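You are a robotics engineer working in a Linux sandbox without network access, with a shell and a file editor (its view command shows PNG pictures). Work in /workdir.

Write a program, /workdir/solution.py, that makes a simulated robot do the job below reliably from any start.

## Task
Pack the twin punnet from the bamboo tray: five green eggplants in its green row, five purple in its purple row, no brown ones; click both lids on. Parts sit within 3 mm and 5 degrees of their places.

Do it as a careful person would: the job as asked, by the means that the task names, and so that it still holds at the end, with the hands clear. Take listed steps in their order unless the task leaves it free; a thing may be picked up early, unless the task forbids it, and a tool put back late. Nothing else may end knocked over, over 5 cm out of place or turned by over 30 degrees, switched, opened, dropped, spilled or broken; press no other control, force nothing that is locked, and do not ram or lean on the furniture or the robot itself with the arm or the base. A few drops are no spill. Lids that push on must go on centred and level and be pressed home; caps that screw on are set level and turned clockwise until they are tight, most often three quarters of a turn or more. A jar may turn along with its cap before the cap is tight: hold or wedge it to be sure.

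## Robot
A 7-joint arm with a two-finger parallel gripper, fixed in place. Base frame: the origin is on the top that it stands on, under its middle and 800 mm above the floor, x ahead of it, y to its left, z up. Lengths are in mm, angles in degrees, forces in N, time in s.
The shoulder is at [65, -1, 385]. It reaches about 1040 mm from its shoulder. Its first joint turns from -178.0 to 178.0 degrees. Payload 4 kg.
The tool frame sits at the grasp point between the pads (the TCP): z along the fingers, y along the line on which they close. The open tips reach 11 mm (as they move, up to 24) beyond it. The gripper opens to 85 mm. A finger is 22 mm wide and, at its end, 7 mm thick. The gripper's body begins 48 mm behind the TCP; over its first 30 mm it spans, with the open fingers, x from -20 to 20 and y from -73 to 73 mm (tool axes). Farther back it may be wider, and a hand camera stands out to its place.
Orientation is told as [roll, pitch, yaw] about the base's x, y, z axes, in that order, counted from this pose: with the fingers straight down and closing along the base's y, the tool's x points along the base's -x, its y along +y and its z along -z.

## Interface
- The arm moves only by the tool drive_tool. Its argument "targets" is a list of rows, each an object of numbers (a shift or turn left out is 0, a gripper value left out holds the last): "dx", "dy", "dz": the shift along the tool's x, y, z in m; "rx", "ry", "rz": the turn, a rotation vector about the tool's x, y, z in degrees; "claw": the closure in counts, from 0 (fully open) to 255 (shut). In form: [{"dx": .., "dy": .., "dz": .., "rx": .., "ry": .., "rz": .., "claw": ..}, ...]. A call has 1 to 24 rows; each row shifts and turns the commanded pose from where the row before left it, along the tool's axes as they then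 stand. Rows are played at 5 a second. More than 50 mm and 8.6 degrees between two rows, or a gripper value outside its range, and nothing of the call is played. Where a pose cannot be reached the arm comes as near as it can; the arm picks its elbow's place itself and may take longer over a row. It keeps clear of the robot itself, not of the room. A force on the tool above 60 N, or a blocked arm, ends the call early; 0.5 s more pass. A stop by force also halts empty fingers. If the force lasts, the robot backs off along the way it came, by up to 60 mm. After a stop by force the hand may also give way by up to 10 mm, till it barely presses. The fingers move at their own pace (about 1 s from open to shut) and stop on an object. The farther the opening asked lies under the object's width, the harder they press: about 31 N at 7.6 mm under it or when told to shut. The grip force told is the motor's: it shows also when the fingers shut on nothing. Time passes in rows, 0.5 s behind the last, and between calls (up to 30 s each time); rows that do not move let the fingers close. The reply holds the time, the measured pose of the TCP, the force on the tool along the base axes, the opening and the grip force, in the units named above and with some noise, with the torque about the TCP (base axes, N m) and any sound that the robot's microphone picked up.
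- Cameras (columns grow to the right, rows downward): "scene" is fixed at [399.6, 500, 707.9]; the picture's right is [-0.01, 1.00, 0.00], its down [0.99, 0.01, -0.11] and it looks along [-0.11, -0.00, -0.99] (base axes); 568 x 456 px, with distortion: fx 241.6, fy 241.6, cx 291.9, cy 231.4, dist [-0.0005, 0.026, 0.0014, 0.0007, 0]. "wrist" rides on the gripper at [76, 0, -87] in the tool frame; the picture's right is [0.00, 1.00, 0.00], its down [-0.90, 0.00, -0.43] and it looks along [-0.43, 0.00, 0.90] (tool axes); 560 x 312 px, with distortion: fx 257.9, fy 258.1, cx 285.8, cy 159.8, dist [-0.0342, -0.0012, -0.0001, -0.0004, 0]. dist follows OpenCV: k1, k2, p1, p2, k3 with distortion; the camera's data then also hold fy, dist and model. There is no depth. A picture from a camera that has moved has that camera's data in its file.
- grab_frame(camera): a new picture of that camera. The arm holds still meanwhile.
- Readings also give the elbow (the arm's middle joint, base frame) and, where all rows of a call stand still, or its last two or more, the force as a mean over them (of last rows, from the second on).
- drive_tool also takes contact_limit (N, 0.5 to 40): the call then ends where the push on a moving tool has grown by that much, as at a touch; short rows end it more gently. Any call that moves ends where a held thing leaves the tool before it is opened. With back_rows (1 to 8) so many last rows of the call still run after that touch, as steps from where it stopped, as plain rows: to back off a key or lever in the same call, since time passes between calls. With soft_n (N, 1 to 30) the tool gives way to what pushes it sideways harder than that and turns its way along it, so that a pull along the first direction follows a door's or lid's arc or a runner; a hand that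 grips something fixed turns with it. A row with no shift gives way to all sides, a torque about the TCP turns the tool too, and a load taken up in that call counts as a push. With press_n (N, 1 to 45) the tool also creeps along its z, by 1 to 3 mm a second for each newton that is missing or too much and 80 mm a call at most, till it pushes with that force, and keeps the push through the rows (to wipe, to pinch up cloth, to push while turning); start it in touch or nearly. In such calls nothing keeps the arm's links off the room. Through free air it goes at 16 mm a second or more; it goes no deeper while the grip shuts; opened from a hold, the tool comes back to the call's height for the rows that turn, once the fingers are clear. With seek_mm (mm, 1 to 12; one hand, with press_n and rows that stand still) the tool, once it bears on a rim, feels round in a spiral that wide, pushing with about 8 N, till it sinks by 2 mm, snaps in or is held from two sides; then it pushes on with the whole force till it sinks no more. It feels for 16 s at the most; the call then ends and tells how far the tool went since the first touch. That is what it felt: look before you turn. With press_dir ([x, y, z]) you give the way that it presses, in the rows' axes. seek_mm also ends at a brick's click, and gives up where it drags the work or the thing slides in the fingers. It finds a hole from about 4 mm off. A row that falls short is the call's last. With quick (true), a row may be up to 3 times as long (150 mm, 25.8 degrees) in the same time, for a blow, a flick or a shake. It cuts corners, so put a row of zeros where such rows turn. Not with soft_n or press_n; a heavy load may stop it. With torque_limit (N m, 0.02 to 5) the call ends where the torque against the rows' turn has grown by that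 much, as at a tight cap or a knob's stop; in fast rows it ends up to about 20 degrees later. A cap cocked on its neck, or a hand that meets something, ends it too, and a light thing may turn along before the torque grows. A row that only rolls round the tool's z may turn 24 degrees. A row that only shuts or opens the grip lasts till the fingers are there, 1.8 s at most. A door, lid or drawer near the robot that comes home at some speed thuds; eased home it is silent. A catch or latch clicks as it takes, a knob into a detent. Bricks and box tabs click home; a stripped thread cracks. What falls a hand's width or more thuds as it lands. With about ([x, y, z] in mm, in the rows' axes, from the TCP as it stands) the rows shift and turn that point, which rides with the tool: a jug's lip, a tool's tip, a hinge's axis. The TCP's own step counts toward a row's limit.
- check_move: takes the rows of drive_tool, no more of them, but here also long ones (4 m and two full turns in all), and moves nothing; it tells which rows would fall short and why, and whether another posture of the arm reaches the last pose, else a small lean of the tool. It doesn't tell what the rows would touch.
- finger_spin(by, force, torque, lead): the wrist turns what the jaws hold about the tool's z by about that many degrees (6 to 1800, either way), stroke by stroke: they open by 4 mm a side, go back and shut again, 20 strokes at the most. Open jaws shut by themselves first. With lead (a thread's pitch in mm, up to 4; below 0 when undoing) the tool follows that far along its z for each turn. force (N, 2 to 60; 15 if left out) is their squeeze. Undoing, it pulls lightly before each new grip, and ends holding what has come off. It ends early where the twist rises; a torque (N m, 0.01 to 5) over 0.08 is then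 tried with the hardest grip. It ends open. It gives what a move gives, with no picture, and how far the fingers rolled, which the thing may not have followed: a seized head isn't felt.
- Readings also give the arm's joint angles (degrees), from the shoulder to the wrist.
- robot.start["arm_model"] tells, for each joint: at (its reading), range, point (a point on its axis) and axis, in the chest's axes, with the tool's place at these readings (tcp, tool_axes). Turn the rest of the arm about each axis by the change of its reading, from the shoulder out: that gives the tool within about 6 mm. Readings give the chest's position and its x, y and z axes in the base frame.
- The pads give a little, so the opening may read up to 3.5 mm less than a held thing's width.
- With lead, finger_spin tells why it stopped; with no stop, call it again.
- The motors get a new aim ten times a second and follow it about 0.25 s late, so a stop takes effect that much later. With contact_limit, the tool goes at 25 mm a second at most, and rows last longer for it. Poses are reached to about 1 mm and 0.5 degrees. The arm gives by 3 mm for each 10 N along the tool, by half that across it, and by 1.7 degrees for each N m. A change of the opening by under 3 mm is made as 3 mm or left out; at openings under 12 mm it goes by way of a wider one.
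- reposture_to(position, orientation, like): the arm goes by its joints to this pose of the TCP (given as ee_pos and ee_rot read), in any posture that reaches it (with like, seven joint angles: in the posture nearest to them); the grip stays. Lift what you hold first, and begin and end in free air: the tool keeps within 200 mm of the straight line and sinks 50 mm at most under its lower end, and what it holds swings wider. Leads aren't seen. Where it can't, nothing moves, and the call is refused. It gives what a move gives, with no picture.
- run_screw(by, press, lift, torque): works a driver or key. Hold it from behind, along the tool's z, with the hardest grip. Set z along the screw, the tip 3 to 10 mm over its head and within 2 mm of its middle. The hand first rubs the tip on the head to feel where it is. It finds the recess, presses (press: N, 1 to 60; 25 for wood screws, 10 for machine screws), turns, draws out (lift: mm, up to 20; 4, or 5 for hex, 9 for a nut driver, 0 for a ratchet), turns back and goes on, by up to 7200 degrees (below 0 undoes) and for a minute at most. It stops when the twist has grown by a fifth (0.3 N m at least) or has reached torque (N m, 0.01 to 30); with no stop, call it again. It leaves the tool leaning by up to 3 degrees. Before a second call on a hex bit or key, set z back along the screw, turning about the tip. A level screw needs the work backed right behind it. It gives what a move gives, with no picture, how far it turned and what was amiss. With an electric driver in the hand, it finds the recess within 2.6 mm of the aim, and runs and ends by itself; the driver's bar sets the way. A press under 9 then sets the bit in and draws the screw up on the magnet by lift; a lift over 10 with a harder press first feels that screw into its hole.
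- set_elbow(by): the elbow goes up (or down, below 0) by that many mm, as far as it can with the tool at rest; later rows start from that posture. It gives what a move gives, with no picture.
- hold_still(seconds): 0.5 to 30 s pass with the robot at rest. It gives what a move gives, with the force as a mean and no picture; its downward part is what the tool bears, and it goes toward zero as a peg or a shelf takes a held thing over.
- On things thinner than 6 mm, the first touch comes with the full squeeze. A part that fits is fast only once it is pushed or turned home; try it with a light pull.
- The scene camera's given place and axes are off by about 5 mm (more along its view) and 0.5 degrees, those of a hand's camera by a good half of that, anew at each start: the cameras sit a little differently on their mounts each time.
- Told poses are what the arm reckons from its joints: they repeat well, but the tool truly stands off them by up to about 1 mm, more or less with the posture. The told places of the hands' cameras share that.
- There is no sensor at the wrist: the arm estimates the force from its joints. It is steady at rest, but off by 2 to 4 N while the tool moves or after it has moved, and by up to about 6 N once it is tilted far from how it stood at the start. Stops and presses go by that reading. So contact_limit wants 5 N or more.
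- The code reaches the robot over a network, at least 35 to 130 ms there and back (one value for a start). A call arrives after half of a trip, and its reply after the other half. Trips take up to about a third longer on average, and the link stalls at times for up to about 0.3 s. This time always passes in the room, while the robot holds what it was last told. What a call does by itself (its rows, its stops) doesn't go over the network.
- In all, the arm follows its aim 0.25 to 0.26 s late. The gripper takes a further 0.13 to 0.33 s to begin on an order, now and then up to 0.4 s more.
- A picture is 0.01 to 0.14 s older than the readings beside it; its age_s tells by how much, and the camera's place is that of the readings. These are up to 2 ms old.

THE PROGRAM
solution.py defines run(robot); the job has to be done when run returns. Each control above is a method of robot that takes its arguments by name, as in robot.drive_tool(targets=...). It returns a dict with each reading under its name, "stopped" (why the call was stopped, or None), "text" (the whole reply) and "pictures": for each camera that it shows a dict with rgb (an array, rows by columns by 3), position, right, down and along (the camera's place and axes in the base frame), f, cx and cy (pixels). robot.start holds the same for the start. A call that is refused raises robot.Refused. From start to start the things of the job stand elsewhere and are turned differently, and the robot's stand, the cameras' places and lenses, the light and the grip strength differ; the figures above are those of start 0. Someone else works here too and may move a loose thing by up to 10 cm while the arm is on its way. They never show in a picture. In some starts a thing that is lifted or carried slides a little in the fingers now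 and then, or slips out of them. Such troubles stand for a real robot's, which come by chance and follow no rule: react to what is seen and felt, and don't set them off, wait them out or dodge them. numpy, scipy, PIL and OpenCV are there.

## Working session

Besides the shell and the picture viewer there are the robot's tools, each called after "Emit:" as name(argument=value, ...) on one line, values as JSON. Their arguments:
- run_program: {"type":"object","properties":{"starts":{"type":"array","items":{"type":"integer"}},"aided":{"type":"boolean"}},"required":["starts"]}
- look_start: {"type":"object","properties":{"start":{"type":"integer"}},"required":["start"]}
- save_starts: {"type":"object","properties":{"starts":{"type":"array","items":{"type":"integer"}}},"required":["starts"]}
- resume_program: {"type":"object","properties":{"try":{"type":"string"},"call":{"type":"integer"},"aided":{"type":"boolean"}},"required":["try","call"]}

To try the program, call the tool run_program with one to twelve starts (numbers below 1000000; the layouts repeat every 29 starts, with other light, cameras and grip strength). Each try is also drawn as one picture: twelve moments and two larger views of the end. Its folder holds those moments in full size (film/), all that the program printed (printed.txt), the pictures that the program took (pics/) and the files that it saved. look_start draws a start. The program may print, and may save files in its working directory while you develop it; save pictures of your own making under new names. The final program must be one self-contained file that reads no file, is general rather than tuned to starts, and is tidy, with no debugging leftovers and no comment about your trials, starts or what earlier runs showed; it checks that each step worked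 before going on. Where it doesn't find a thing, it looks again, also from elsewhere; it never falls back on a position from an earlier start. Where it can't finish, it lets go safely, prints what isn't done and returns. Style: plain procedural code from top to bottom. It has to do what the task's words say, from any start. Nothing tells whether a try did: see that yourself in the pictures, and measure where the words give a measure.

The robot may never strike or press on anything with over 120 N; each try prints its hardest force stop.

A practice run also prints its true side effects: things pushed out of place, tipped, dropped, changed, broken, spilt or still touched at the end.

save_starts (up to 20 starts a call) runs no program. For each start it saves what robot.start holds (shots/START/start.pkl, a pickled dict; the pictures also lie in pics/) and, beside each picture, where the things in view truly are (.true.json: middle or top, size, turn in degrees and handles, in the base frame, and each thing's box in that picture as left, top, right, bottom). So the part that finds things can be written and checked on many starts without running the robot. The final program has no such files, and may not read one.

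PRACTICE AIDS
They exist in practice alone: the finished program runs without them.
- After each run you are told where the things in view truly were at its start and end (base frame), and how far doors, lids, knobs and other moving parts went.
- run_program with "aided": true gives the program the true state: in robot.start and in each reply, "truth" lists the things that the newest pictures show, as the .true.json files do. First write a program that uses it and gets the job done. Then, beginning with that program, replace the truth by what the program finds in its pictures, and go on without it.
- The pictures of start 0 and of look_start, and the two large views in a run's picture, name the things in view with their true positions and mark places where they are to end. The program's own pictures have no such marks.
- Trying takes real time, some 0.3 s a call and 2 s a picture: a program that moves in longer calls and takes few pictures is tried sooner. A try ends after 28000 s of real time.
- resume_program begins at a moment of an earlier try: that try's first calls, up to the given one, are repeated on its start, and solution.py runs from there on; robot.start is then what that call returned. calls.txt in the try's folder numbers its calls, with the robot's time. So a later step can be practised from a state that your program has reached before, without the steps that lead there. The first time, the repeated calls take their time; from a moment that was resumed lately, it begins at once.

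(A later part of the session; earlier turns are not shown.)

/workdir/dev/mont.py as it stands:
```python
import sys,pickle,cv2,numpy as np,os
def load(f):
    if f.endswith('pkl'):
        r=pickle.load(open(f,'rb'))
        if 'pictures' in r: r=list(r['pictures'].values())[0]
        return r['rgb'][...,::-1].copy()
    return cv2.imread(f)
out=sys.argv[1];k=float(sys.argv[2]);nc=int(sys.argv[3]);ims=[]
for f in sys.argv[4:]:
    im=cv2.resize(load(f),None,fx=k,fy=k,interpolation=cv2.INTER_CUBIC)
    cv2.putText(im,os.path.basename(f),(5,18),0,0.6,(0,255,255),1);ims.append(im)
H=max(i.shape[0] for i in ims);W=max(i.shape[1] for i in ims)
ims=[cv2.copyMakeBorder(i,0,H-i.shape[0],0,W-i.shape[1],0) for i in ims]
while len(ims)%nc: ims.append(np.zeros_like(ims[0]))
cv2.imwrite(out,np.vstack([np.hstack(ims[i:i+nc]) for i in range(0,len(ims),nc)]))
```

View /workdir/dev/a.png

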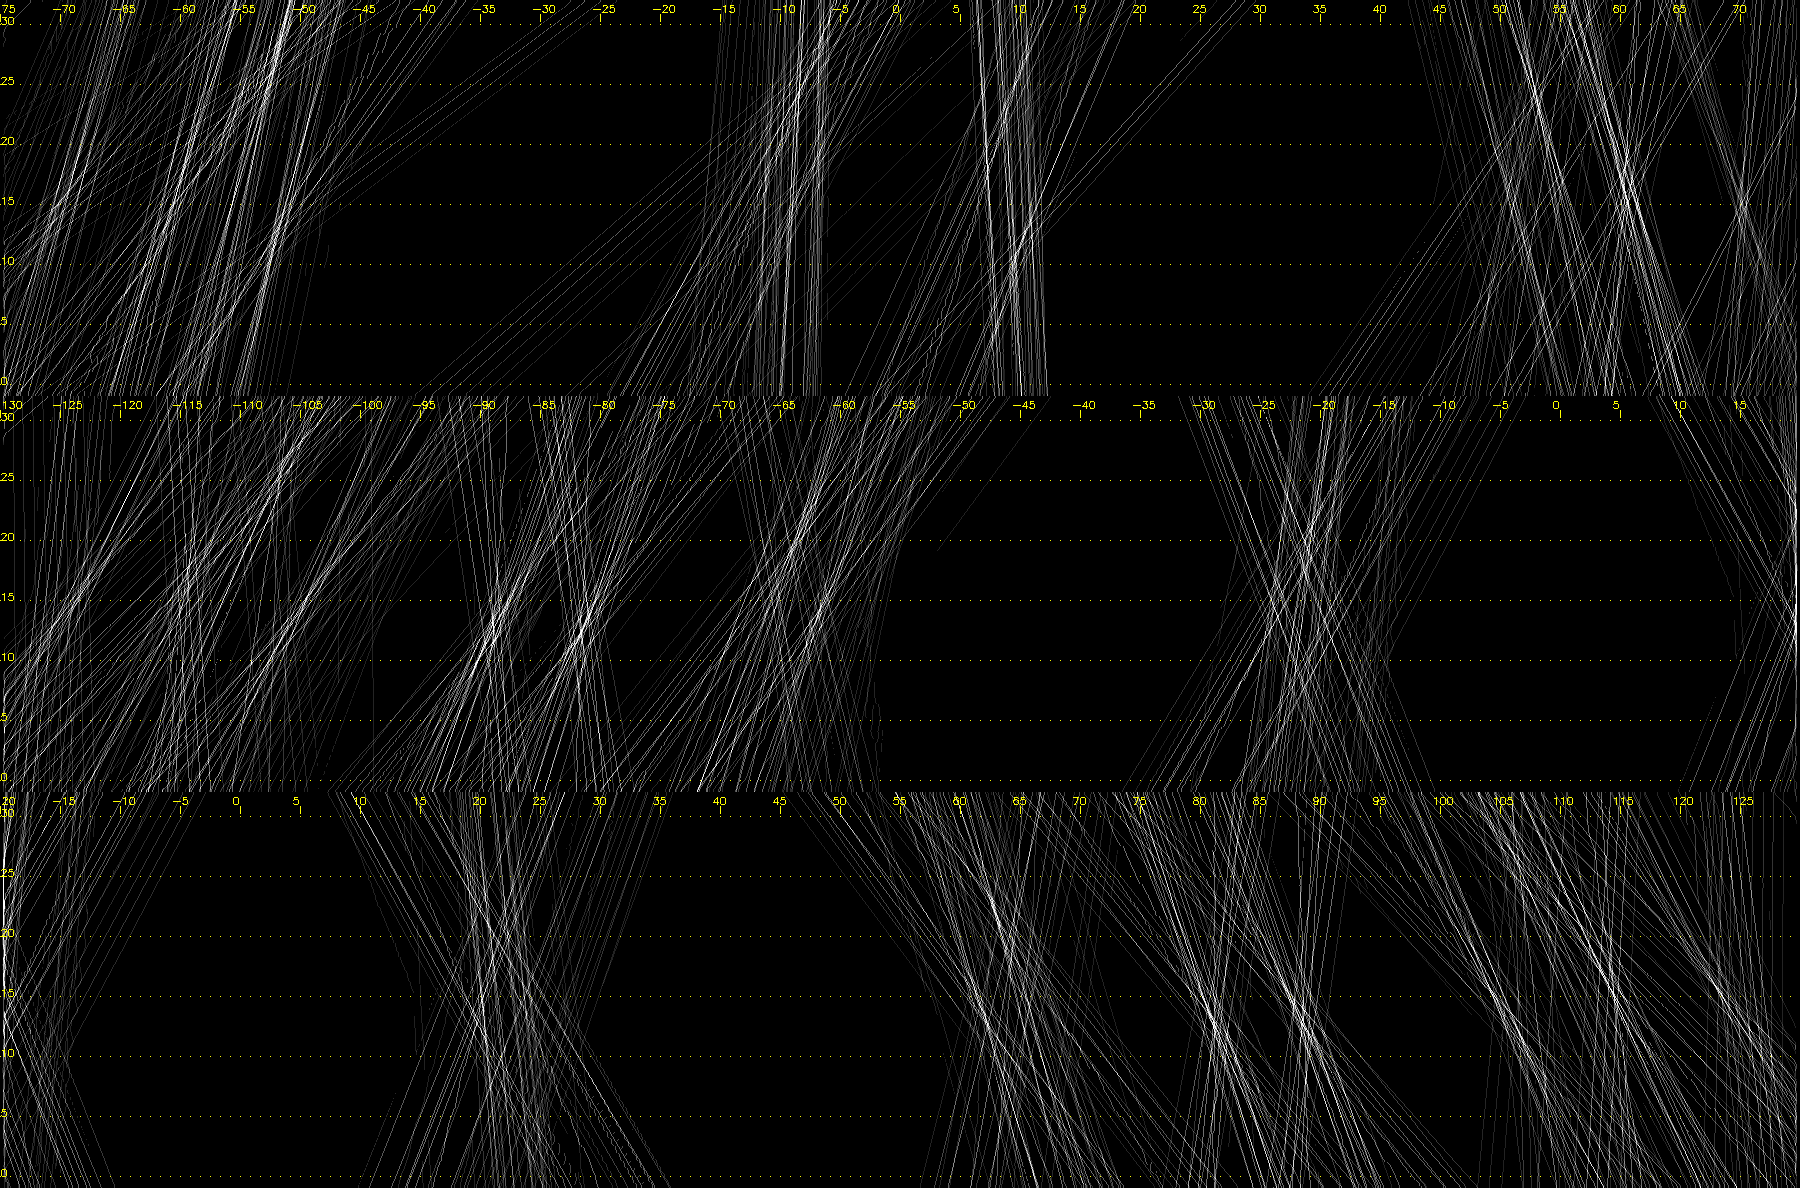

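```bash
cd /workdir; cat > dev/lib.py <<'E'
import pickle, time
import numpy as np, cv2
from scipy.spatial.transform import Rotation as Rot
np.set_printoptions(suppress=True,precision=2)
R0 = np.diag([-1.0, 1.0, -1.0])
S = {}
def rot_of(rpy): return Rot.from_euler('xyz', rpy, degrees=True).as_matrix() @ R0
def down(yaw, lean=0.0):
    return Rot.from_euler('z', yaw, degrees=True).as_matrix() @ R0 @ Rot.from_euler('y', lean, degrees=True).as_matrix()
def note(r, sync=False):
    S['r'] = r; S['p'] = np.array(r['ee_pos']); S['R'] = rot_of(r['ee_rot'])
    if sync: S['cp'],S['cR']=S['p'].copy(),S['R'].copy()
    return r
def rows_to(p0, Ra, p1, Rb, step=45.0, turn=8.0, claw=None):
    rv = Rot.from_matrix(Ra.T @ Rb).as_rotvec(degrees=True)
    n = max(1, int(np.ceil(np.linalg.norm(p1-p0)/step)), int(np.ceil(np.linalg.norm(rv)/turn)))
    rows=[]; R=Ra
    for i in range(n):
        d = R.T @ (p1-p0)/n/1000
        row = dict(dx=float(d[0]),dy=float(d[1]),dz=float(d[2]),rx=float(rv[0]/n),ry=float(rv[1]/n),rz=float(rv[2]/n))
        if claw is not None: row['claw']=int(claw)
        rows.append(row); R = R @ Rot.from_rotvec(rv/n, degrees=True).as_matrix()
    return rows
def go(robot, p, R, step=45.0, claw=None, tag='go', **kw):
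    p=np.array(p,float)
    rows = rows_to(S['cp'], S['cR'], p, R, step, claw=claw)
    S['cp'],S['cR']=p,R
    for i in range(0,len(rows),24):
        r = note(robot.drive_tool(targets=rows[i:i+24], **kw))
        if r['stopped']: print('STOP', r['stopped']); note(r,True); break
    e = Rot.from_matrix(S['R'].T@R).as_rotvec(degrees=True)
    print(tag, np.round(p,1), 'err', (S['p']-p).round(2), e.round(1), 't', r['clock'], 'F', r['ft_force'], 'w', r['width'], r['grip_force'], r.get('sound',''))
    return r
def claw_of(w): return int(round(np.interp(w,[0,18,32,41.9,52.4,68.4,85.1],[255,200,160,130,100,50,0])))
def grip(robot,w,n=1):
    r=note(robot.drive_tool(targets=[dict(claw=claw_of(w))]*n)); print('grip',w,r['width'],r['grip_force'],r['ft_force'],r['ee_pos'],r['stopped']); return r
N=[0]
def snap(robot, name, cam='wrist'):
    r = robot.grab_frame(camera=cam)
    r['ee']=(S['p'],S['R']); r['joints']=S['r']['joint angles']; r['width']=S['r']['width']
    pickle.dump(r, open(f'{N[0]:03d}_{name}.pkl','wb')); N[0]+=1
    return r
def things(r):
    T=r['truth']; return T['things'] if isinstance(T,dict) else T
E
cat > dev/ex3.py <<'E'
def run(robot):
    note(robot.start,True)
    T = things(robot.start)
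    pun = [t for t in T if t['name']=='twin punnet'][0]
    eggs=[t for t in T if t['name']=='trimmed eggplant']
    c = np.array(pun['centre']); az = (pun['yaw']+180+180)%360-180
    ex=np.array([np.cos(np.radians(az)),np.sin(np.radians(az)),0]);ey=np.array([-ex[1],ex[0],0]);Z=np.array([0,0,1.])
    c[2]=0
    r=note(robot.reposture_to(position=[c[0],c[1],200.], orientation=[0,0,az-90], like=[az,35,0,95,0,50,90]),True)
    R=down(az-90)
    S['cp'],S['cR']=c+200*Z,R
    for w,p in ((34,c-190*ey),(53,c-190*ey),(20,c+65*ex-0*ey+0*ex)):
        if w==20: p=c+119.5*ey; w=34
        go(robot,p+70*Z,R,claw=claw_of(w)); grip(robot,w)
        r=go(robot,p+10*Z,R,step=3,contact_limit=6); print(r['text'])
        r=note(robot.hold_still(seconds=0.5)); print(r['ee_pos'],r['mean force'])
        for k in range(4):
            r=note(robot.drive_tool(targets=[dict(dz=-0.001),{},{},{}])); print(r['ee_pos'],r['mean force'])
        note(r,True)
        go(robot,p+70*Z,R)
    col='GPGPGPGPGP'
    col={0:1,1:-1,2:1,3:-1,4:1,5:-1,6:1,7:-1,8:1,9:-1}
    cnt={1:0,-1:0}
    for i,e in enumerate(eggs):
        p=np.array(e['centre']);p[2]=0
        go(robot,p+85*Z,R,claw=claw_of(50)); grip(robot,50); 
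        if i<4: snap(robot,f'above{i}')
        go(robot,p+40*Z,R,step=15,tag='down')
        if i<4: snap(robot,f'around{i}')
        grip(robot,[30,30,26,26,0,0,32,32,30,30][i])
        go(robot,p+95*Z,R,step=20,tag='lift')
        s=col[i];q=c+s*31*ex+(cnt[s]-2)*42.5*ey;cnt[s]+=1
        go(robot,q+95*Z,R)
        r=snap(robot,f'held{i}')
        print([ (t['centre'],t.get('tilt'),t.get('yaw')) for t in things(r) if 'egg' in t['name'] and np.linalg.norm(np.array(t['centre'][:2])-q[:2])<15],q)
        go(robot,q+50*Z,R,step=15,tag='set')
        grip(robot,46)
        go(robot,q+95*Z,R,step=20,tag='up')
        r=snap(robot,f'placed{i}')
        print([ (t['centre'],t.get('tilt'),t.get('yaw'),t.get('foot_top_z')) for t in things(r) if 'egg' in t['name'] and np.linalg.norm(np.array(t['centre'][:2])-q[:2])<15],q)
    go(robot,c+200*Z,R,claw=0); snap(robot,'full')
E
cat dev/lib.py dev/ex3.py > solution.py
```

```text
(no output)
```

Emit:
run_program(starts=[11], aided=true)

```text
start 11: the program ran to its end; ended at 192 s after 148 calls; force stops 0; side effects: none; picture: runs/006_start11/film.png
truly, at the start (base frame, mm): trimmed eggplant middle [531.0, 568.0, 24.0], turned 6.0 degrees; trimmed eggplant middle [488.0, 533.0, 24.0], turned 146.0 degrees; trimmed eggplant middle [446.0, 495.0, 24.0], turned -29.0 degrees; trimmed eggplant middle [527.0, 489.0, 24.0], turned 41.0 degrees; trimmed eggplant middle [483.0, 451.0, 24.0], turned 32.0 degrees; trimmed eggplant middle [612.0, 477.0, 24.0], turned -109.0 degrees; trimmed eggplant middle [566.0, 442.0, 24.0], turned -55.0 degrees; trimmed eggplant middle [519.0, 402.0, 24.0], turned 118.0 degrees; trimmed eggplant middle [600.0, 398.0, 24.0], turned -169.0 degrees; trimmed eggplant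 middle [557.0, 361.0, 24.0], turned -143.0 degrees; punnet lid middle [294.0, 244.0, 21.0], turned -137.0 degrees; punnet lid middle [245.0, 116.0, 21.0], turned -142.0 degrees; twin punnet middle [379.0, 332.0, 18.0], turned -135.0 degrees; bamboo tray middle [546.0, 463.0, 8.0], turned -140.0 degrees; spoiled eggplant middle [573.0, 524.0, 24.0], turned 139.0 degrees; spoiled eggplant middle [646.0, 433.0, 24.0], turned 168.0 degrees
truly, at the end (base frame, mm): trimmed eggplant middle [462.0, 295.0, 31.0], turned 6.0 degrees; trimmed eggplant middle [419.0, 252.0, 31.0], turned 145.0 degrees; trimmed eggplant middle [436.0, 325.0, 31.0], turned -30.0 degrees; trimmed eggplant middle [389.0, 285.0, 31.0], turned 41.0 degrees; trimmed eggplant middle [401.0, 353.0, 31.0], turned 32.0 degrees; trimmed eggplant middle [362.0, 308.0, 31.0], turned -109.0 degrees; trimmed eggplant middle [377.0, 384.0, 31.0], turned -57.0 degrees; trimmed eggplant middle [329.0, 341.0, 31.0], turned 116.0 degrees; trimmed eggplant middle [340.0, 417.0, 31.0], turned -166.0 degrees; trimmed eggplant middle [298.0, 369.0, 31.0], turned -140.0 degrees; punnet lid middle [294.0, 244.0, 21.0], turned -137.0 degrees; punnet lid middle [245.0, 116.0, 21.0], turned -142.0 degrees; twin punnet middle [380.0, 332.0, 18.0], turned -135.0 degrees; bamboo tray middle [546.0, 463.0, 8.0], turned -140.0 degrees; spoiled eggplant middle [573.0, 524.0, 24.0], turned 139.0 degrees; spoiled eggplant middle [646.0, 433.0, 24.0], turned 168.0 degrees
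3] [-0.2  0.1  0.2] t 154.6 F [0.3, -1.7, -1.5] w 33.7 2.3 
go [327.  340.1  95. ] err [ 0.07 -0.13 -1.1 ] [0.  0.2 0.3] t 156.2 F [-1.3, -1.5, 0.3] w 33.7 3.0 
[([328.0, 339.0, 80.0], 5, 117.0)] [327.03 340.13   0.  ]
set [327.  340.1  50. ] err [ 0.47  0.77 -1.3 ] [-0.2  0.3  0.3] t 157.6 F [0.1, -2.1, 2.2] w 33.7 2.7 
grip 46 46.1 0.0 [-0.1, -1.9, 2.0] [327.5, 340.9, 48.7] None
up [327.  340.1  95. ] err [ 0.07  0.77 -1.1 ] [-0.1  0.2  0.3] t 160.1 F [-1.1, 0.2, 0.8] w 46.1 0.0 
[([329.0, 341.0, 31.0], 3, 116.0, [11.0, 52.0])] [327.03 340.13   0.  ]
go [600. 398.  85.] err [-0.6  3.  -1.2] [-0.1  0.2  0.3] t 163.0 F [2.1, -0.9, 0.8] w 50.0 0.1 
grip 50 50.0 0.1 [1.0, -1.9, -0.6] [600.2, 399.7, 83.3] None
down [600. 398.  40.] err [-0.2  1.9 -1.8] [-0.2  0.1  0.2] t 165.8 F [1.1, -0.2, 0.9] w 50.0 0.0 
grip 30 33.1 6.7 [0.1, 0.2, 1.0] [599.8, 399.7, 38.3] None
lift [600. 398.  95.] err [-0.5  2.2 -1.8] [-0.2  0.1  0.3] t 168.6 F [0.0, -1.1, 2.3] w 33.1 6.1 
go [340.8 414.   95. ] err [ 0.58  0.58 -2.  ] [-0.2  0.2  0.3] t 171.2 F [-0.4, -1.2, -0.3] w 33.1 5.7 
[([343.0, 414.0, 79.0], 2, -168.0)] [340.82 414.02   0.  ]
set [340.8 414.   50. ] err [ 0.48 -0.12 -1.8 ] [-0.3  0.2  0.3] t 173.4 F [0.8, -1.3, 1.9] w 33.7 6.8 
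grip 46 45.5 0.1 [-1.8, -0.8, -0.6] [340.6, 414.5, 47.7] None
up [340.8 414.   95. ] err [-0.42  0.68 -1.8 ] [-0.2  0.2  0.2] t 175.8 F [1.1, -0.1, 1.8] w 45.5 0.2 
[([340.0, 417.0, 31.0], 16, -166.0, [6.0, 56.0])] [340.82 414.02   0.  ]
go [557. 361.  85.] err [-0.1  2.2 -1.7] [-0.2  0.2  0.3] t 178.4 F [0.1, -0.8, 0.0] w 49.7 0.1 
grip 50 49.7 0.0 [-0.9, -0.7, -0.6] [557.8, 362.5, 83.3] None
down [557. 361.  40.] err [ 0.6  1.1 -1.9] [-0.2  0.2  0.2] t 181.2 F [-0.2, 0.6, 2.2] w 49.7 0.1 
grip 30 34.4 8.8 [-0.3, 0.4, 1.9] [557.3, 362.2, 37.8] None
lift [557. 361.  95.] err [ 0.1  1.7 -1.9] [-0.2  0.2  0.2] t 183.9 F [0.2, -0.7, -0.7] w 34.4 8.2 
go [297.  370.2  95. ] err [-0.18 -0.58 -1.9 ] [-0.1  0.3  0.2] t 185.7 F [-0.3, -0.3, -0.9] w 34.0 8.1 
[([297.0, 370.0, 80.0], 8, -140.0)] [296.98 370.18   0.  ]
set [297.  370.2  50. ] err [ 0.22 -0.28 -1.5 ] [-0.3  0.1  0.2] t 187.1 F [-0.8, -0.2, 0.9] w 34.0 8.2 
grip 46 46.1 0.0 [0.1, 1.3, 0.1] [297.2, 369.8, 48.4] None
up [297.  370.2  95. ] err [-0.28  0.22 -2.  ] [-0.2  0.1  0.2] t 189.8 F [0.8, -0.6, 0.0] w 46.1 0.3 
[([298.0, 369.0, 31.0], 3, -140.0, [11.0, 52.0])] [296.98 370.18   0.  ]
go [379. 332. 200.] err [-0.1  1.  -2. ] [-0.3  0.2  0.2] t 192.1 F [0.9, -0.1, -0.5] w 84.8 0.1
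```

```bash
cd /workdir; head -c 9000 runs/006_start11/printed.txt; echo ...; grep -E '^\[|^grip' runs/006_start11/printed.txt | tail -48;  cd runs/006_start11; python3 ../../dev/mont.py ../../dev/a.png 1.1 3 00[0-7]*.pkl 01[6-9]*pkl 02[3-9]*pkl
```

```text
go [513.4 197.6  70. ] err [-0.25 -0.65 -0.9 ] [-0.2 -0.3  0.1] t 4.8 F [-0.5, -1.1, -1.5] w 33.7 0.0 
grip 34 33.7 0.1 [0.0, 0.6, 0.6] [513.7, 197.6, 69.6] None
STOP stopped in row 18: the force on the tool changed by as much as was asked; the commanded pose now lies on the row's line, as far along as the tool got
go [513.4 197.6  10. ] err [-0.35 -0.25 12.8 ] [-0.2 -0.1  0.1] t 9.8 F [0.8, -2.9, 2.2] w 33.1 0.0 
clock: 9.8
ee_pos: [513.0, 197.4, 22.8]
ee_rot: [-0.2, 0.1, -44.9]
ft_force: [0.8, -2.9, 2.2]
ft_torque: [0.23, 0.28, 0.04]
width: 33.1
grip_force: 0.0
joint angles: [20.7, 57.4, -4.3, 95.9, 7.9, 27.2, 105.0]
elbow: [393.1, 120.0, 612.1]
joints allow a turn about the tool's z of: [340.0, -110.0]
chest position: [0.1, -0.0, 384.9]
chest axes: [[1.0, 0.0, 0.0], [0.0, 1.0, 0.0], [0.0, 0.0, 1.0]]
stopped in row 18: the force on the tool changed by as much as was asked; the commanded pose now lies on the row's line, as far along as the tool got
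[513.2, 197.7, 22.7] [1.19, -1.83, 0.94]
[513.2, 197.9, 23.8] [0.63, 0.77, 0.46]
[513.2, 197.8, 24.6] [0.99, -0.74, 0.03]
[513.2, 197.7, 25.4] [-0.51, -1.3, 0.43]
[513.3, 197.9, 26.8] [-0.63, -0.47, 1.27]
go [513.4 197.6  70. ] err [ 0.15 -0.45 -0.6 ] [ 0.1 -0.   0.1] t 17.6 F [0.8, 0.6, 0.7] w 33.7 0.1 
go [513.4 197.6  70. ] err [ 0.05 -0.65 -0.6 ] [ 0.1 -0.   0.1] t 18.9 F [-0.5, -0.8, 0.0] w 52.4 0.0 
grip 53 52.4 0.0 [-0.5, -0.8, 0.0] [513.4, 197.0, 69.4] None
STOP stopped in row 19: the force on the tool changed by as much as was asked; the commanded pose now lies on the row's line, as far along as the tool got
go [513.4 197.6  10. ] err [0.95 0.25 9.9 ] [ 0.1 -0.   0.1] t 24.2 F [0.3, -0.4, 1.7] w 52.7 0.5 
clock: 24.2
ee_pos: [514.3, 197.9, 19.9]
ee_rot: [0.1, 0.0, -44.9]
ft_force: [0.3, -0.4, 1.7]
ft_torque: [0.04, 0.09, 0.02]
width: 52.7
grip_force: 0.5
joint angles: [20.3, 57.8, -4.9, 95.9, 9.3, 26.7, 103.9]
elbow: [396.1, 118.0, 609.9]
joints allow a turn about the tool's z of: [340.0, -110.0]
chest position: [0.1, -0.0, 384.9]
chest axes: [[1.0, 0.0, 0.0], [0.0, 1.0, 0.0], [0.0, 0.0, 1.0]]
stopped in row 19: the force on the tool changed by as much as was asked; the commanded pose now lies on the row's line, as far along as the tool got
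[513.5, 197.1, 19.9] [0.51, -0.53, 1.22]
[513.6, 197.1, 21.0] [0.02, -0.41, 1.11]
[513.5, 197.1, 22.1] [-0.16, -0.42, 1.61]
[513.5, 197.0, 22.7] [-0.77, -0.1, 2.5]
[513.4, 197.2, 23.6] [0.3, 0.8, 0.88]
go [513.4 197.6  70. ] err [-0.15 -0.25  0.6 ] [0.2 0.1 0.1] t 32.1 F [-0.3, -0.1, -0.2] w 52.4 0.0 
go [294.5 416.5  70. ] err [ 0.7  1.6 -0.7] [ 0.1  0.3 -0.5] t 34.1 F [-0.3, -1.3, 1.0] w 33.7 0.1 
grip 34 33.7 0.2 [-1.3, 0.2, 1.2] [295.5, 417.8, 69.4] None
STOP stopped in row 13: the force on the tool changed by as much as was asked; the commanded pose now lies on the row's line, as far along as the tool got
go [294.5 416.5  10. ] err [ 0.5  0.6 30.6] [-0.   0.1 -0.4] t 38.2 F [-0.5, 0.0, 1.0] w 33.7 0.5 
clock: 38.2
ee_pos: [295.0, 417.1, 40.6]
ee_rot: [0.0, -0.1, -45.4]
ft_force: [-0.5, 0.0, 1.0]
ft_torque: [0.04, 0.0, -0.03]
width: 33.7
grip_force: 0.5
joint angles: [59.5, 54.1, -1.6, 99.8, 3.0, 26.2, 71.5]
elbow: [237.0, 290.9, 631.8]
joints allow a turn about the tool's z of: [300.0, -150.0]
chest position: [0.1, -0.0, 384.9]
chest axes: [[1.0, 0.0, 0.0], [0.0, 1.0, 0.0], [0.0, 0.0, 1.0]]
stopped in row 13: the force on the tool changed by as much as was asked; the commanded pose now lies on the row's line, as far along as the tool got
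[295.0, 417.1, 40.6] [-0.52, 0.05, 0.63]
[295.1, 417.3, 41.5] [0.0, 0.84, 0.34]
[294.9, 417.5, 42.7] [0.57, -0.38, 0.33]
[294.9, 417.5, 43.4] [0.13, -1.29, 0.02]
[294.8, 417.2, 44.2] [0.74, 0.62, -0.6]
go [294.5 416.5  70. ] err [0.9 0.1 0.5] [ 0.1 -0.   0.1] t 46.0 F [1.3, -0.3, 1.3] w 33.7 0.0 
go [531. 568.  85.] err [-1.6 -0.7 -1.2] [0.3 0.1 0. ] t 49.4 F [-0.8, -0.8, 1.6] w 49.7 0.0 
grip 50 49.7 0.0 [-0.7, -0.8, 1.7] [529.6, 567.2, 84.3] None
down [531. 568.  40.] err [-1.9 -0.9 -1. ] [0.3 0.2 0. ] t 53.5 F [0.3, 0.0, 1.3] w 49.7 0.0 
grip 30 33.1 6.8 [-0.4, 0.4, 2.2] [529.4, 566.9, 39.5] None
lift [531. 568.  95.] err [-2.  -0.7 -1.5] [0.2 0.2 0.3] t 57.5 F [0.4, -2.6, -0.3] w 33.1 6.4 
go [461.  293.8  95. ] err [-0.12 -0.12  0.  ] [-0.2  0.1  0.2] t 60.4 F [1.6, -0.6, -1.3] w 33.1 6.1 
[([461.0, 294.0, 80.0], 2, 7.0)] [461.02 293.82   0.  ]
set [461.  293.8  50. ] err [ 0.58 -0.22 -0.7 ] [-0.4  0.2  0.2] t 61.8 F [-0.2, 0.1, -0.8] w 33.1 6.7 
grip 46 45.5 0.3 [-0.1, 0.2, -0.7] [461.5, 293.7, 49.5] None
up [461.  293.8  95. ] err [-0.22  0.28 -0.5 ] [-0.3  0.2  0.3] t 64.3 F [0.6, 0.0, -0.4] w 45.5 0.0 
[([461.0, 294.0, 31.0], 3, 6.0, [11.0, 52.0])] [461.02 293.82   0.  ]
go [488. 533.  85.] err [-1.1 -0.5 -1.2] [-0.4  0.2  0.2] t 66.4 F [0.3, 0.2, -0.7] w 49.7 0.1 
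grip 50 49.7 0.1 [0.2, 0.6, 1.4] [486.5, 533.0, 83.6] None
down [488. 533.  40.] err [-0.7  0.5 -1.3] [-0.3  0.1  0.2] t 68.7 F [-1.1, -0.3, -0.1] w 49.7 0.1 
grip 30 33.1 6.8 [-1.3, -0.4, 0.0] [487.3, 533.5, 38.5] None
lift [488. 533.  95.] err [-1.4  0.1 -1.5] [-0.3  0.2  0.2] t 71.5 F [-1.0, 0.0, -0.3] w 33.1 6.7 
go [417.2 250.   95. ] err [ 1.52  0.92 -0.8 ] [-0.3  0.2  0.3] t 74.3 F [1.2, -0.9, 0.3] w 33.1 7.2 
[([420.0, 250.0, 80.0], 3, 145.0)] [417.18 249.98   0.  ]
set [417.2 250.   50. ] err [ 1.12  1.42 -0.8 ] [-0.4  0.2  0.3] t 75.7 F [0.0, -0.6, -0.9] w 33.1 7.6 
grip 46 45.5 0.1 [0.3, -0.7, -0.1] [418.0, 251.1, 49.2] None
up [417.2 250.   95. ] err [ 0.92  0.82 -0.4 ] [-0.2  0.1  0.3] t 78.1 F [-0.2, 1.0, 0.5] w 45.5 0.2 
[([419.0, 251.0, 31.0], 3, 145.0, [11.0, 52.0])] [417.18 249.98   0.  ]
go [446. 495.  85.] err [0.2 0.7 0. ] [-0.2  0.1  0.3] t 80.9 F [0.3, 1.5, -1.0] w 49.7 0.1 
grip 50 49.7 0.1 [0.6, -1.2, -0.3] [445.1, 496.0, 83.3] None
down [446. 495.  40.] err [-0.4  0.8 -0.9] [-0.3  0.1  0.2] t 83.8 F [-0.5, -0.7, -0.1] w 49.7 0.0 
grip 26 32.0 13.4 [0.3, -1.3, -0.1] [445.6, 495.6, 38.7] None
lift [446. 495.  95.] err [-0.9  0.8 -2.1] [-0.4  0.2  0.2] t 87.3 F [-0.4, -2.5, 0.7] w 32.0 13.3 
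go [431.  323.9  95. ] err [-0.27  1.13 -0.8 ] [-0.4  0.2  0.3] t 88.9 F [0.0, -0.4, -1.0] w 32.0 13.8 
[([432.0, 324.0, 80.0], 3, -29.0)] [430.97 323.87   0.  ]
set [431.  323.9  50. ] err [ 0.93  0.73 -1.1 ] [-0.3  0.2  0.3] t 90.3 F [-1.1, -0.2, 0.7] w 32.0 13.7 
grip 46 46.1 0.1 [-0.2, -0.9, 1.0] [431.8, 324.7, 49.2] None
up [431.  323.9  95. ] err [ 0.53  0.73 -0.2 ] [-0.2  0.1  0.2] t 93.1 F [-0.4, -1.4, 0.7] w 46.1 0.0 
[([436.0, 325.0, 31.0], 12, -30.0, [7.0, 56.0])] [430.97 323.87   0.  ]
go [527. 489.  85.] err [-0.6  0.7 -2.2] [-0.6  0.3  0.2] t 94.9 F [0.7, -0.5, 1.0] w 49.1 0.1 
grip 50 49.1 0.0 [-1.2, -0.3, 0.4] [526.2, 490.0, 83.4] None
down [527. 489.  40.] err [-0.3  0.8 -1.7] [-0.3  0.1  0.2] t 97.1 F [0.8, 0.9, 1.0] w 49.1 0.1 
grip 26 34.0 14.9 [-0.1, 0.4, -0.3] [526.1, 490.2, 38.5] None
lift [527. 489.  95.] err [-1.2  1.3 -1.1] [-0.3  0.1  0.2] t 100.5 F [-0.6, -0.2, 0.1] w 34.0 13.8 
go [387.1 280.   95. ] err [ 0.37  0.67 -0.9 ] [-0.3  0.2  0.3] t 102.5 F [-0.6, -0.2, -1.6] w 34.0 14.2 
[([389.0, 279.0, 80.0], 4, 41.0)] [387.13 280.03   0.  ]
set [387.1 280.   50. ] err [-0.03  0.47 -1.2 ] [-0.3  0.2  0.2] t 104.1 F [0.8, -0.5, 0.2] w 34.0 13.7 
grip 46 45.5 0.0 [0.9, -0.5, 0.4] [387.2, 280.7, 48.9] None
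up [387.1 280.   95. ] err [ 0.27  1.07 -0.6 ] [-0.2  0.2  0.3] t 106.8 F [2.1, -0.3, -0.9] w 45.5 0.0 
[([389.0, 284.0, 31.0], 10, 41.0, [8.0, 55.0])] [387.13 280.03   0.  ]
go [483. 451.  85.] err [-0.5  0.3 -2.1] [-0.6  0.3  0.2] t 108.5 F [-0.6, -0.5, 0.5] w 49.7 0.0 
grip 50 49.7 0.0 [-0.2, -1.3, -0.7] [482.2, 451.8, 83.6] None
down [483. 451.  40.] err [-0.9  1.3 -1.6] [-0.3  0.2  0.2] t 110.6 F [-1.5, 0.2, 0.1] w 49.7 0.1 
grip 0 32.0 24.2 [-1.4, 0.2, 0.8] [482.2, 452.2, 38.7] None
lift [483. 451.  95.] err [-0.6  1.  -1.3] [-0.3  0.2  0.3] t 113.8 F [1.3, -1.2, -0.5] w 32.0 23.2 
go [400.9 353.9  95. ] err [ 0.68  1.58 -1.1 ] [-0.3  0.2  0.3] t 115.8 F [0.6, 0.3, 0.0] w 32.0 23.9 
[([402.0, 355.0, 79.0], 2, 33.0)] [400.92 353.92   0.  ]
set [400.9 353.9  50. ] err [-0.42  0.58 -1.5 ] [-0.3  0.2  0.2] t 117.9 F [0.3, 0.5, -0.6] w 32.0 23.4 
grip 46 45.5 0.1 [0.4, 0.5, -0.4] [400.7, 354.6, 48.6] None
up [400.9 353.9  95. ] err [-0.52  1.18 -0.9 ] [-0.2  0.2  0.3] t 120.6 F [0.4, -1.6, -1.3] w 45.5 0.1 
[([401.0, 353.0, 31.0], 8, 32.0, [9.0, 54.0])] [400.92 353.92   0.  ]
go [612. 477.  85.] err [-0.2  2.3 -1.4] [-0.2  0.1  0.2] t 123.8 F [0.2, -1.1, -1.2] w 49.7 0.0 
grip 50 49.7 0.0 [0.9, -0.3, 1.1] [611.3, 478.6, 82.8] None
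down [612. 477.  40.] err [-0.3  1.6 -0.9] [-0.2  0.1  0.2] t 126.6 F [0.5, 0.4, 1.7] w 49.7 0.1 
grip 0 32.8 23.6 [-1.1, 1.1, 2.3] [611.5, 478.6, 38.0] None
lift [612. 477.  95.] err [-0.1  1.6 -1.7] [-0.2  0.2  0.2] t 129.4 F [0.3, -1.7, -1.0] w 32.8 23.7 
go [357.1 310.1  95. ] err [-0.28  0.62 -1.4 ] [-0.2  0.2  0.3] t 132.2 F [-0.6, 0.1, 0.0] w 32.8 23.8 
[([358.0, 310.0, 80.0], 4, -109.0)] [357.08 310.08   0.  ]
set [357.1 310.1  50. ] err [ 0.22  0.12 -1.6 ] [-0....
[([461.0, 294.0, 80.0], 2, 7.0)] [461.02 293.82   0.  ]
grip 46 45.5 0.3 [-0.1, 0.2, -0.7] [461.5, 293.7, 49.5] None
[([461.0, 294.0, 31.0], 3, 6.0, [11.0, 52.0])] [461.02 293.82   0.  ]
grip 50 49.7 0.1 [0.2, 0.6, 1.4] [486.5, 533.0, 83.6] None
grip 30 33.1 6.8 [-1.3, -0.4, 0.0] [487.3, 533.5, 38.5] None
[([420.0, 250.0, 80.0], 3, 145.0)] [417.18 249.98   0.  ]
grip 46 45.5 0.1 [0.3, -0.7, -0.1] [418.0, 251.1, 49.2] None
[([419.0, 251.0, 31.0], 3, 145.0, [11.0, 52.0])] [417.18 249.98   0.  ]
grip 50 49.7 0.1 [0.6, -1.2, -0.3] [445.1, 496.0, 83.3] None
grip 26 32.0 13.4 [0.3, -1.3, -0.1] [445.6, 495.6, 38.7] None
[([432.0, 324.0, 80.0], 3, -29.0)] [430.97 323.87   0.  ]
grip 46 46.1 0.1 [-0.2, -0.9, 1.0] [431.8, 324.7, 49.2] None
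[([436.0, 325.0, 31.0], 12, -30.0, [7.0, 56.0])] [430.97 323.87   0.  ]
grip 50 49.1 0.0 [-1.2, -0.3, 0.4] [526.2, 490.0, 83.4] None
grip 26 34.0 14.9 [-0.1, 0.4, -0.3] [526.1, 490.2, 38.5] None
[([389.0, 279.0, 80.0], 4, 41.0)] [387.13 280.03   0.  ]
grip 46 45.5 0.0 [0.9, -0.5, 0.4] [387.2, 280.7, 48.9] None
[([389.0, 284.0, 31.0], 10, 41.0, [8.0, 55.0])] [387.13 280.03   0.  ]
grip 50 49.7 0.0 [-0.2, -1.3, -0.7] [482.2, 451.8, 83.6] None
grip 0 32.0 24.2 [-1.4, 0.2, 0.8] [482.2, 452.2, 38.7] None
[([402.0, 355.0, 79.0], 2, 33.0)] [400.92 353.92   0.  ]
grip 46 45.5 0.1 [0.4, 0.5, -0.4] [400.7, 354.6, 48.6] None
[([401.0, 353.0, 31.0], 8, 32.0, [9.0, 54.0])] [400.92 353.92   0.  ]
grip 50 49.7 0.0 [0.9, -0.3, 1.1] [611.3, 478.6, 82.8] None
grip 0 32.8 23.6 [-1.1, 1.1, 2.3] [611.5, 478.6, 38.0] None
[([358.0, 310.0, 80.0], 4, -109.0)] [357.08 310.08   0.  ]
grip 46 45.2 0.0 [0.3, -0.2, 1.5] [357.0, 310.3, 48.4] None
[([362.0, 309.0, 31.0], 12, -109.0, [7.0, 56.0])] [357.08 310.08   0.  ]
grip 50 49.1 0.2 [-0.1, 0.8, 1.6] [565.9, 443.7, 83.1] None
grip 32 33.1 2.9 [-0.2, -1.5, 0.7] [565.6, 444.0, 37.6] None
[([373.0, 384.0, 80.0], 4, -56.0)] [370.87 383.97   0.  ]
grip 46 45.5 0.1 [-1.1, 0.3, 1.9] [371.1, 384.5, 48.4] None
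[([377.0, 384.0, 31.0], 12, -57.0, [7.0, 56.0])] [370.87 383.97   0.  ]
grip 50 49.7 0.1 [-1.1, -1.7, 1.0] [519.2, 403.3, 83.1] None
grip 32 33.7 3.5 [-0.1, -1.0, 1.1] [519.2, 403.6, 37.6] None
[([328.0, 339.0, 80.0], 5, 117.0)] [327.03 340.13   0.  ]
grip 46 46.1 0.0 [-0.1, -1.9, 2.0] [327.5, 340.9, 48.7] None
[([329.0, 341.0, 31.0], 3, 116.0, [11.0, 52.0])] [327.03 340.13   0.  ]
grip 50 50.0 0.1 [1.0, -1.9, -0.6] [600.2, 399.7, 83.3] None
grip 30 33.1 6.7 [0.1, 0.2, 1.0] [599.8, 399.7, 38.3] None
[([343.0, 414.0, 79.0], 2, -168.0)] [340.82 414.02   0.  ]
grip 46 45.5 0.1 [-1.8, -0.8, -0.6] [340.6, 414.5, 47.7] None
[([340.0, 417.0, 31.0], 16, -166.0, [6.0, 56.0])] [340.82 414.02   0.  ]
grip 50 49.7 0.0 [-0.9, -0.7, -0.6] [557.8, 362.5, 83.3] None
grip 30 34.4 8.8 [-0.3, 0.4, 1.9] [557.3, 362.2, 37.8] None
[([297.0, 370.0, 80.0], 8, -140.0)] [296.98 370.18   0.  ]
grip 46 46.1 0.0 [0.1, 1.3, 0.1] [297.2, 369.8, 48.4] None
[([298.0, 369.0, 31.0], 3, -140.0, [11.0, 52.0])] [296.98 370.18   0.  ]
```

View /workdir/dev/a.png

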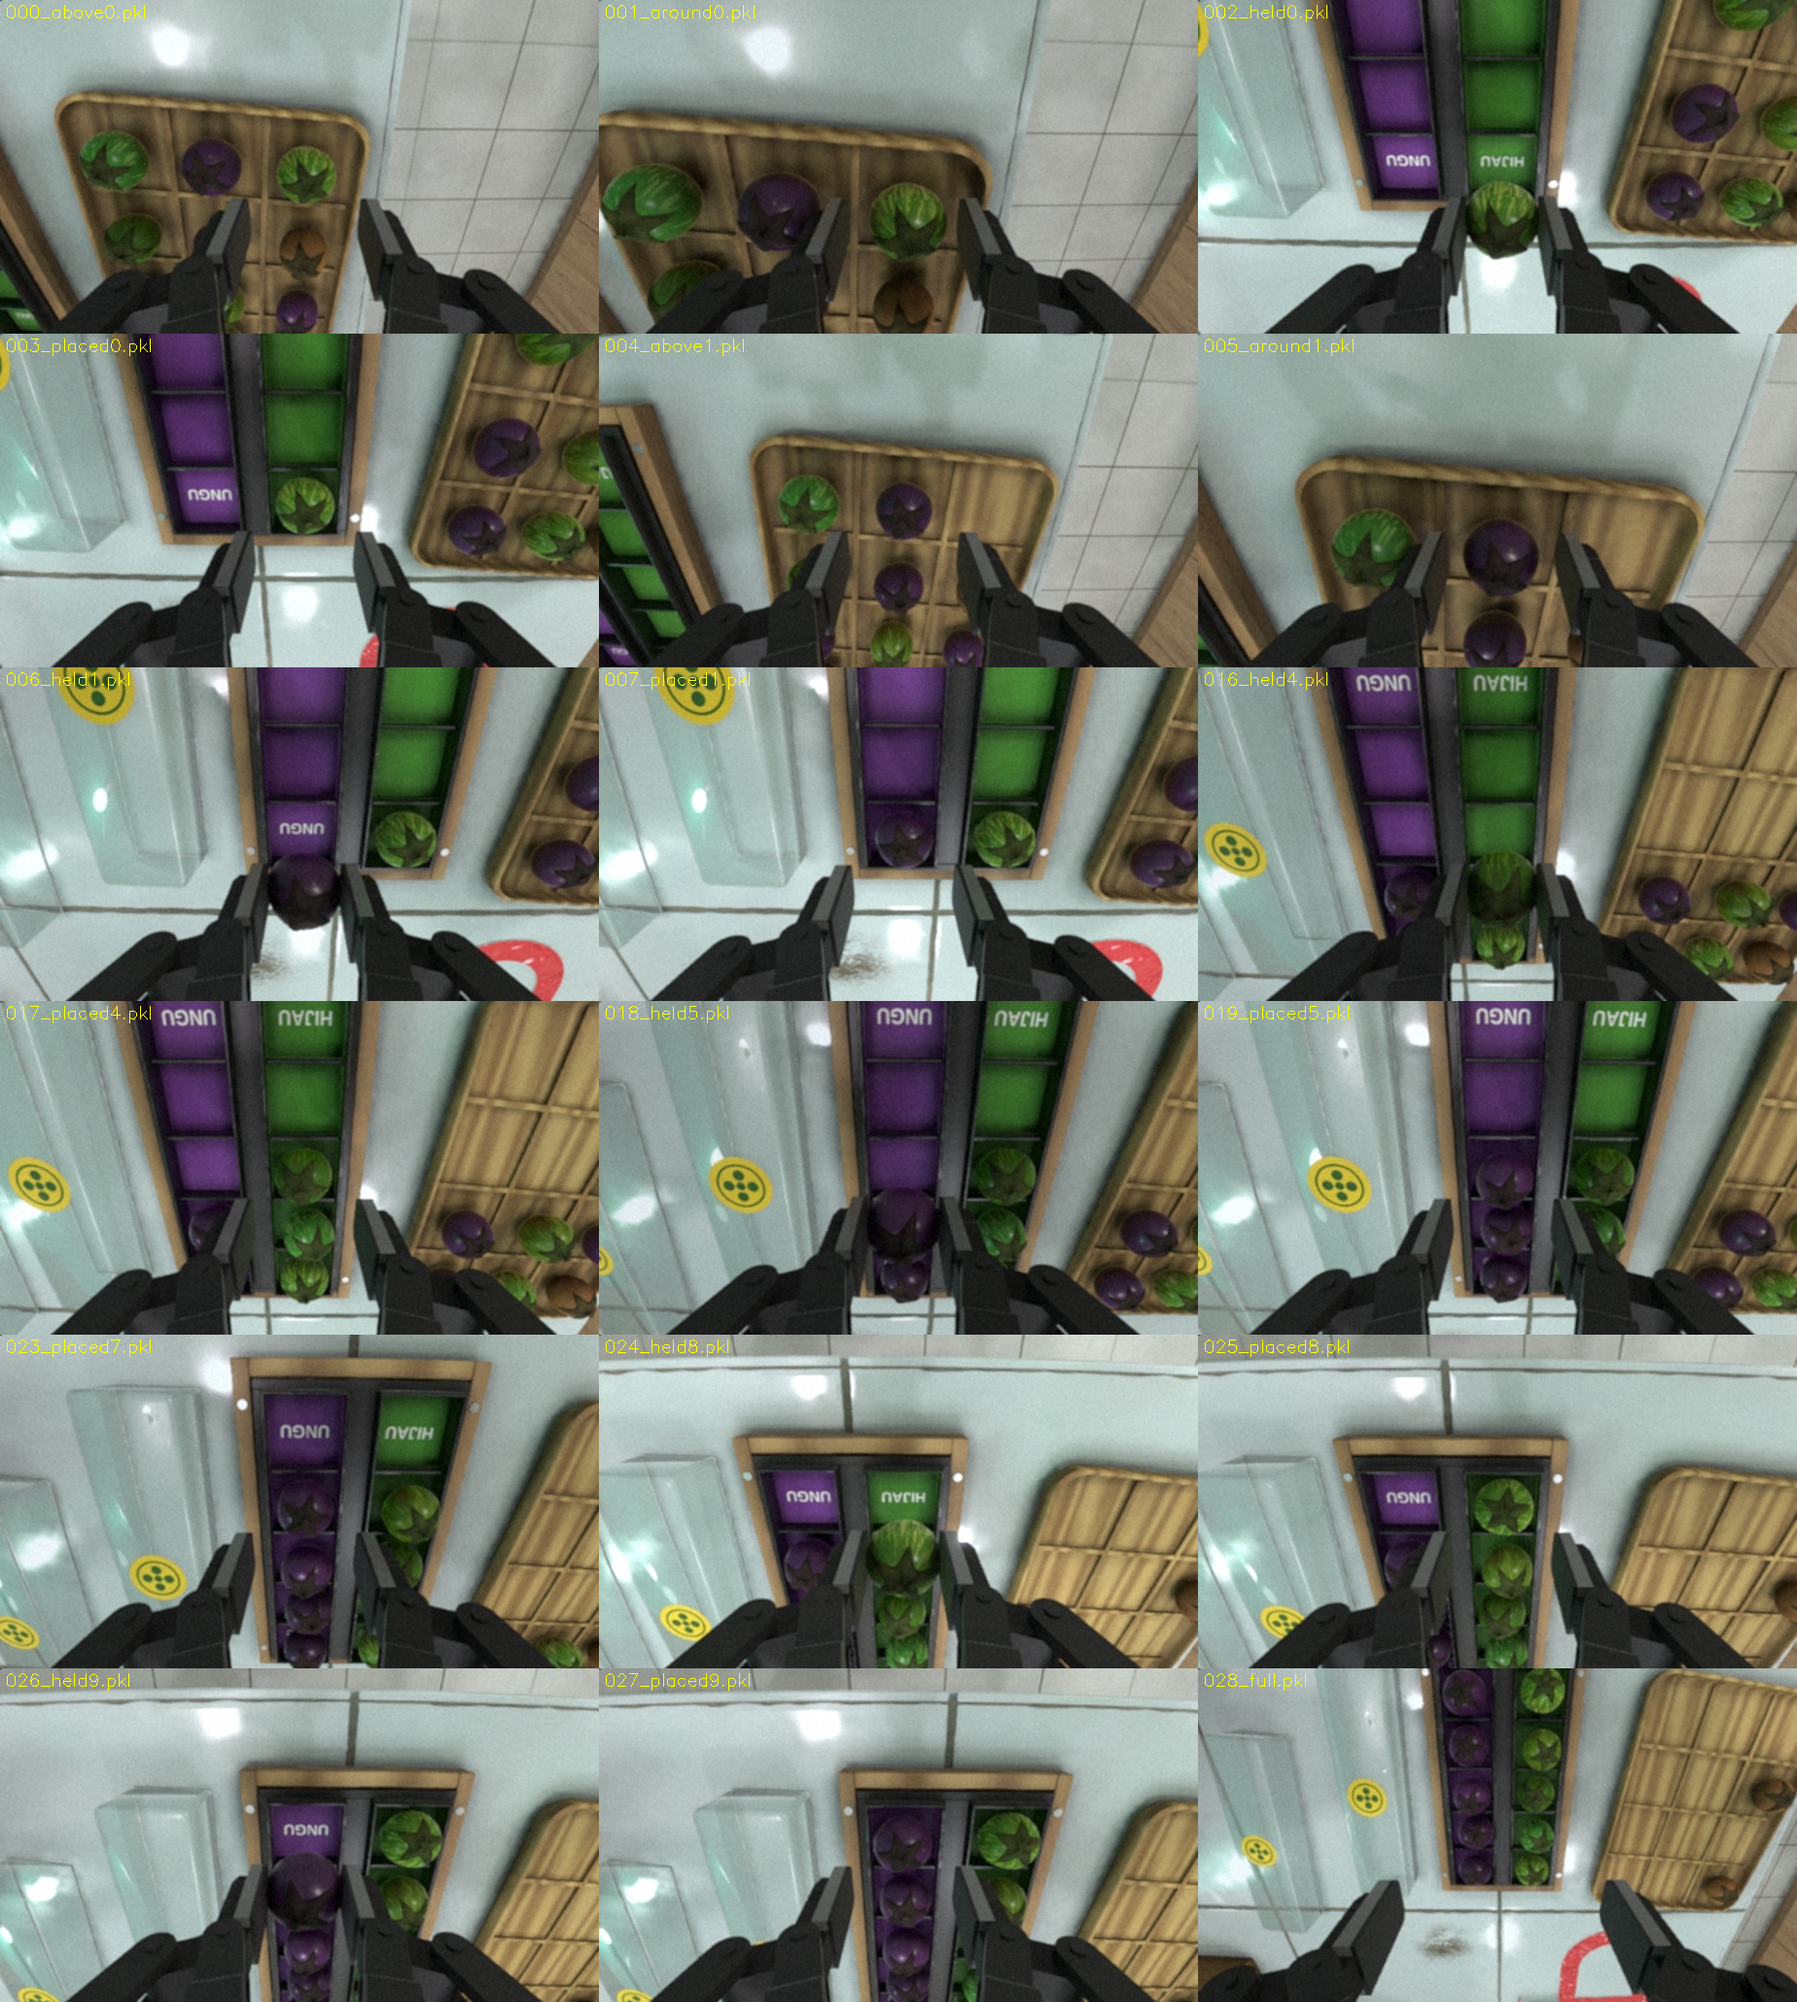

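```bash
cd /workdir; python3 - <<'E'
s=open('dev/lib.py').read()
s=s.replace("""    S['cp'],S['cR']=p,R
""","""    p0=S['cp']; S['cp'],S['cR']=p,R
""").replace("""        if r['stopped']: print('STOP', r['stopped']); note(r,True); break
""","""        if r['stopped']:
            print('STOP', r['stopped']); d=(p-p0)/max(np.linalg.norm(p-p0),1e-9); S['cp']=p0+d*((S['p']-p0)@d); break
    else:
        if not kw:
            S['cp']=S['cp']+0.3*(S['p']-S['cp']); S['cR']=R@Rot.from_rotvec(0.25*Rot.from_matrix(R.T@S['R']).as_rotvec()).as_matrix()
""").replace("r.get('sound','')","[l for l in r['text'].split('\\n') if 'sound' in l or 'hear' in l or 'click' in l]")
open('dev/lib.py','w').write(s)
E
cat > dev/ex4.py <<'E'
def run(robot):
    note(robot.drive_tool(targets=[{}]),True)
    c=np.array([379.,332.3,0]);az=45
    ex=np.array([np.cos(np.radians(az)),np.sin(np.radians(az)),0]);ey=np.array([-ex[1],ex[0],0]);Z=np.array([0,0,1.])
    R=down(az-90)
    def lids(r): print([(t['centre'],t.get('tilt'),t.get('yaw'),t.get('foot_top_z')) for t in things(r) if 'punnet' in t['name']])
    for k in range(4): go(robot,c+(150+k*5)*Z,R)
    for (x,y,yaw),s in (((294,244,43),1),((245,116,38),-1)):
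        p=np.array([x,y,0.]);Rl=down(yaw-90)
        go(robot,p+160*Z,Rl,claw=0); snap(robot,'lid160')
        go(robot,p+110*Z,Rl); snap(robot,'lid110')
        go(robot,p+80*Z,Rl,claw=claw_of(68)); snap(robot,'lid80')
        go(robot,p+49*Z,Rl,step=15)
        grip(robot,45)
        lids(snap(robot,'lidgrip'))
        go(robot,p+110*Z,Rl,step=15)
        q=c+s*31*ex
        go(robot,q+110*Z,R,step=30)
        lids(snap(robot,'lidheld'));print(q)
        go(robot,q+85*Z,R,step=10)
        lids(snap(robot,'lidheld85'))
        for z in range(78,58,-2):
            r=go(robot,q+z*Z,R,contact_limit=40)
            if r['ft_force'][2]>22: break
        print(r['text'])
        lids(snap(robot,'lidset'))
        go(robot,[q[0],q[1],S['p'][2]+0.5],R)
        grip(robot,57)
        go(robot,q+110*Z,R,step=8)
        lids(snap(robot,'lidleft'))
        grip(robot,20)
        go(robot,q+90*Z,R)
        r=go(robot,q+70*Z,R,step=2,contact_limit=30);print(r['text'])
        go(robot,q+110*Z,R)
        lids(snap(robot,'lidpressed'))
    go(robot,c+200*Z-38*ey*0,R,claw=0); snap(robot,'end')
    go(robot,c+120*Z+25*ex,down(az-180,-25)); snap(robot,'end2')
E
cat dev/lib.py dev/ex4.py > solution.py
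```

```text
(no output)
```

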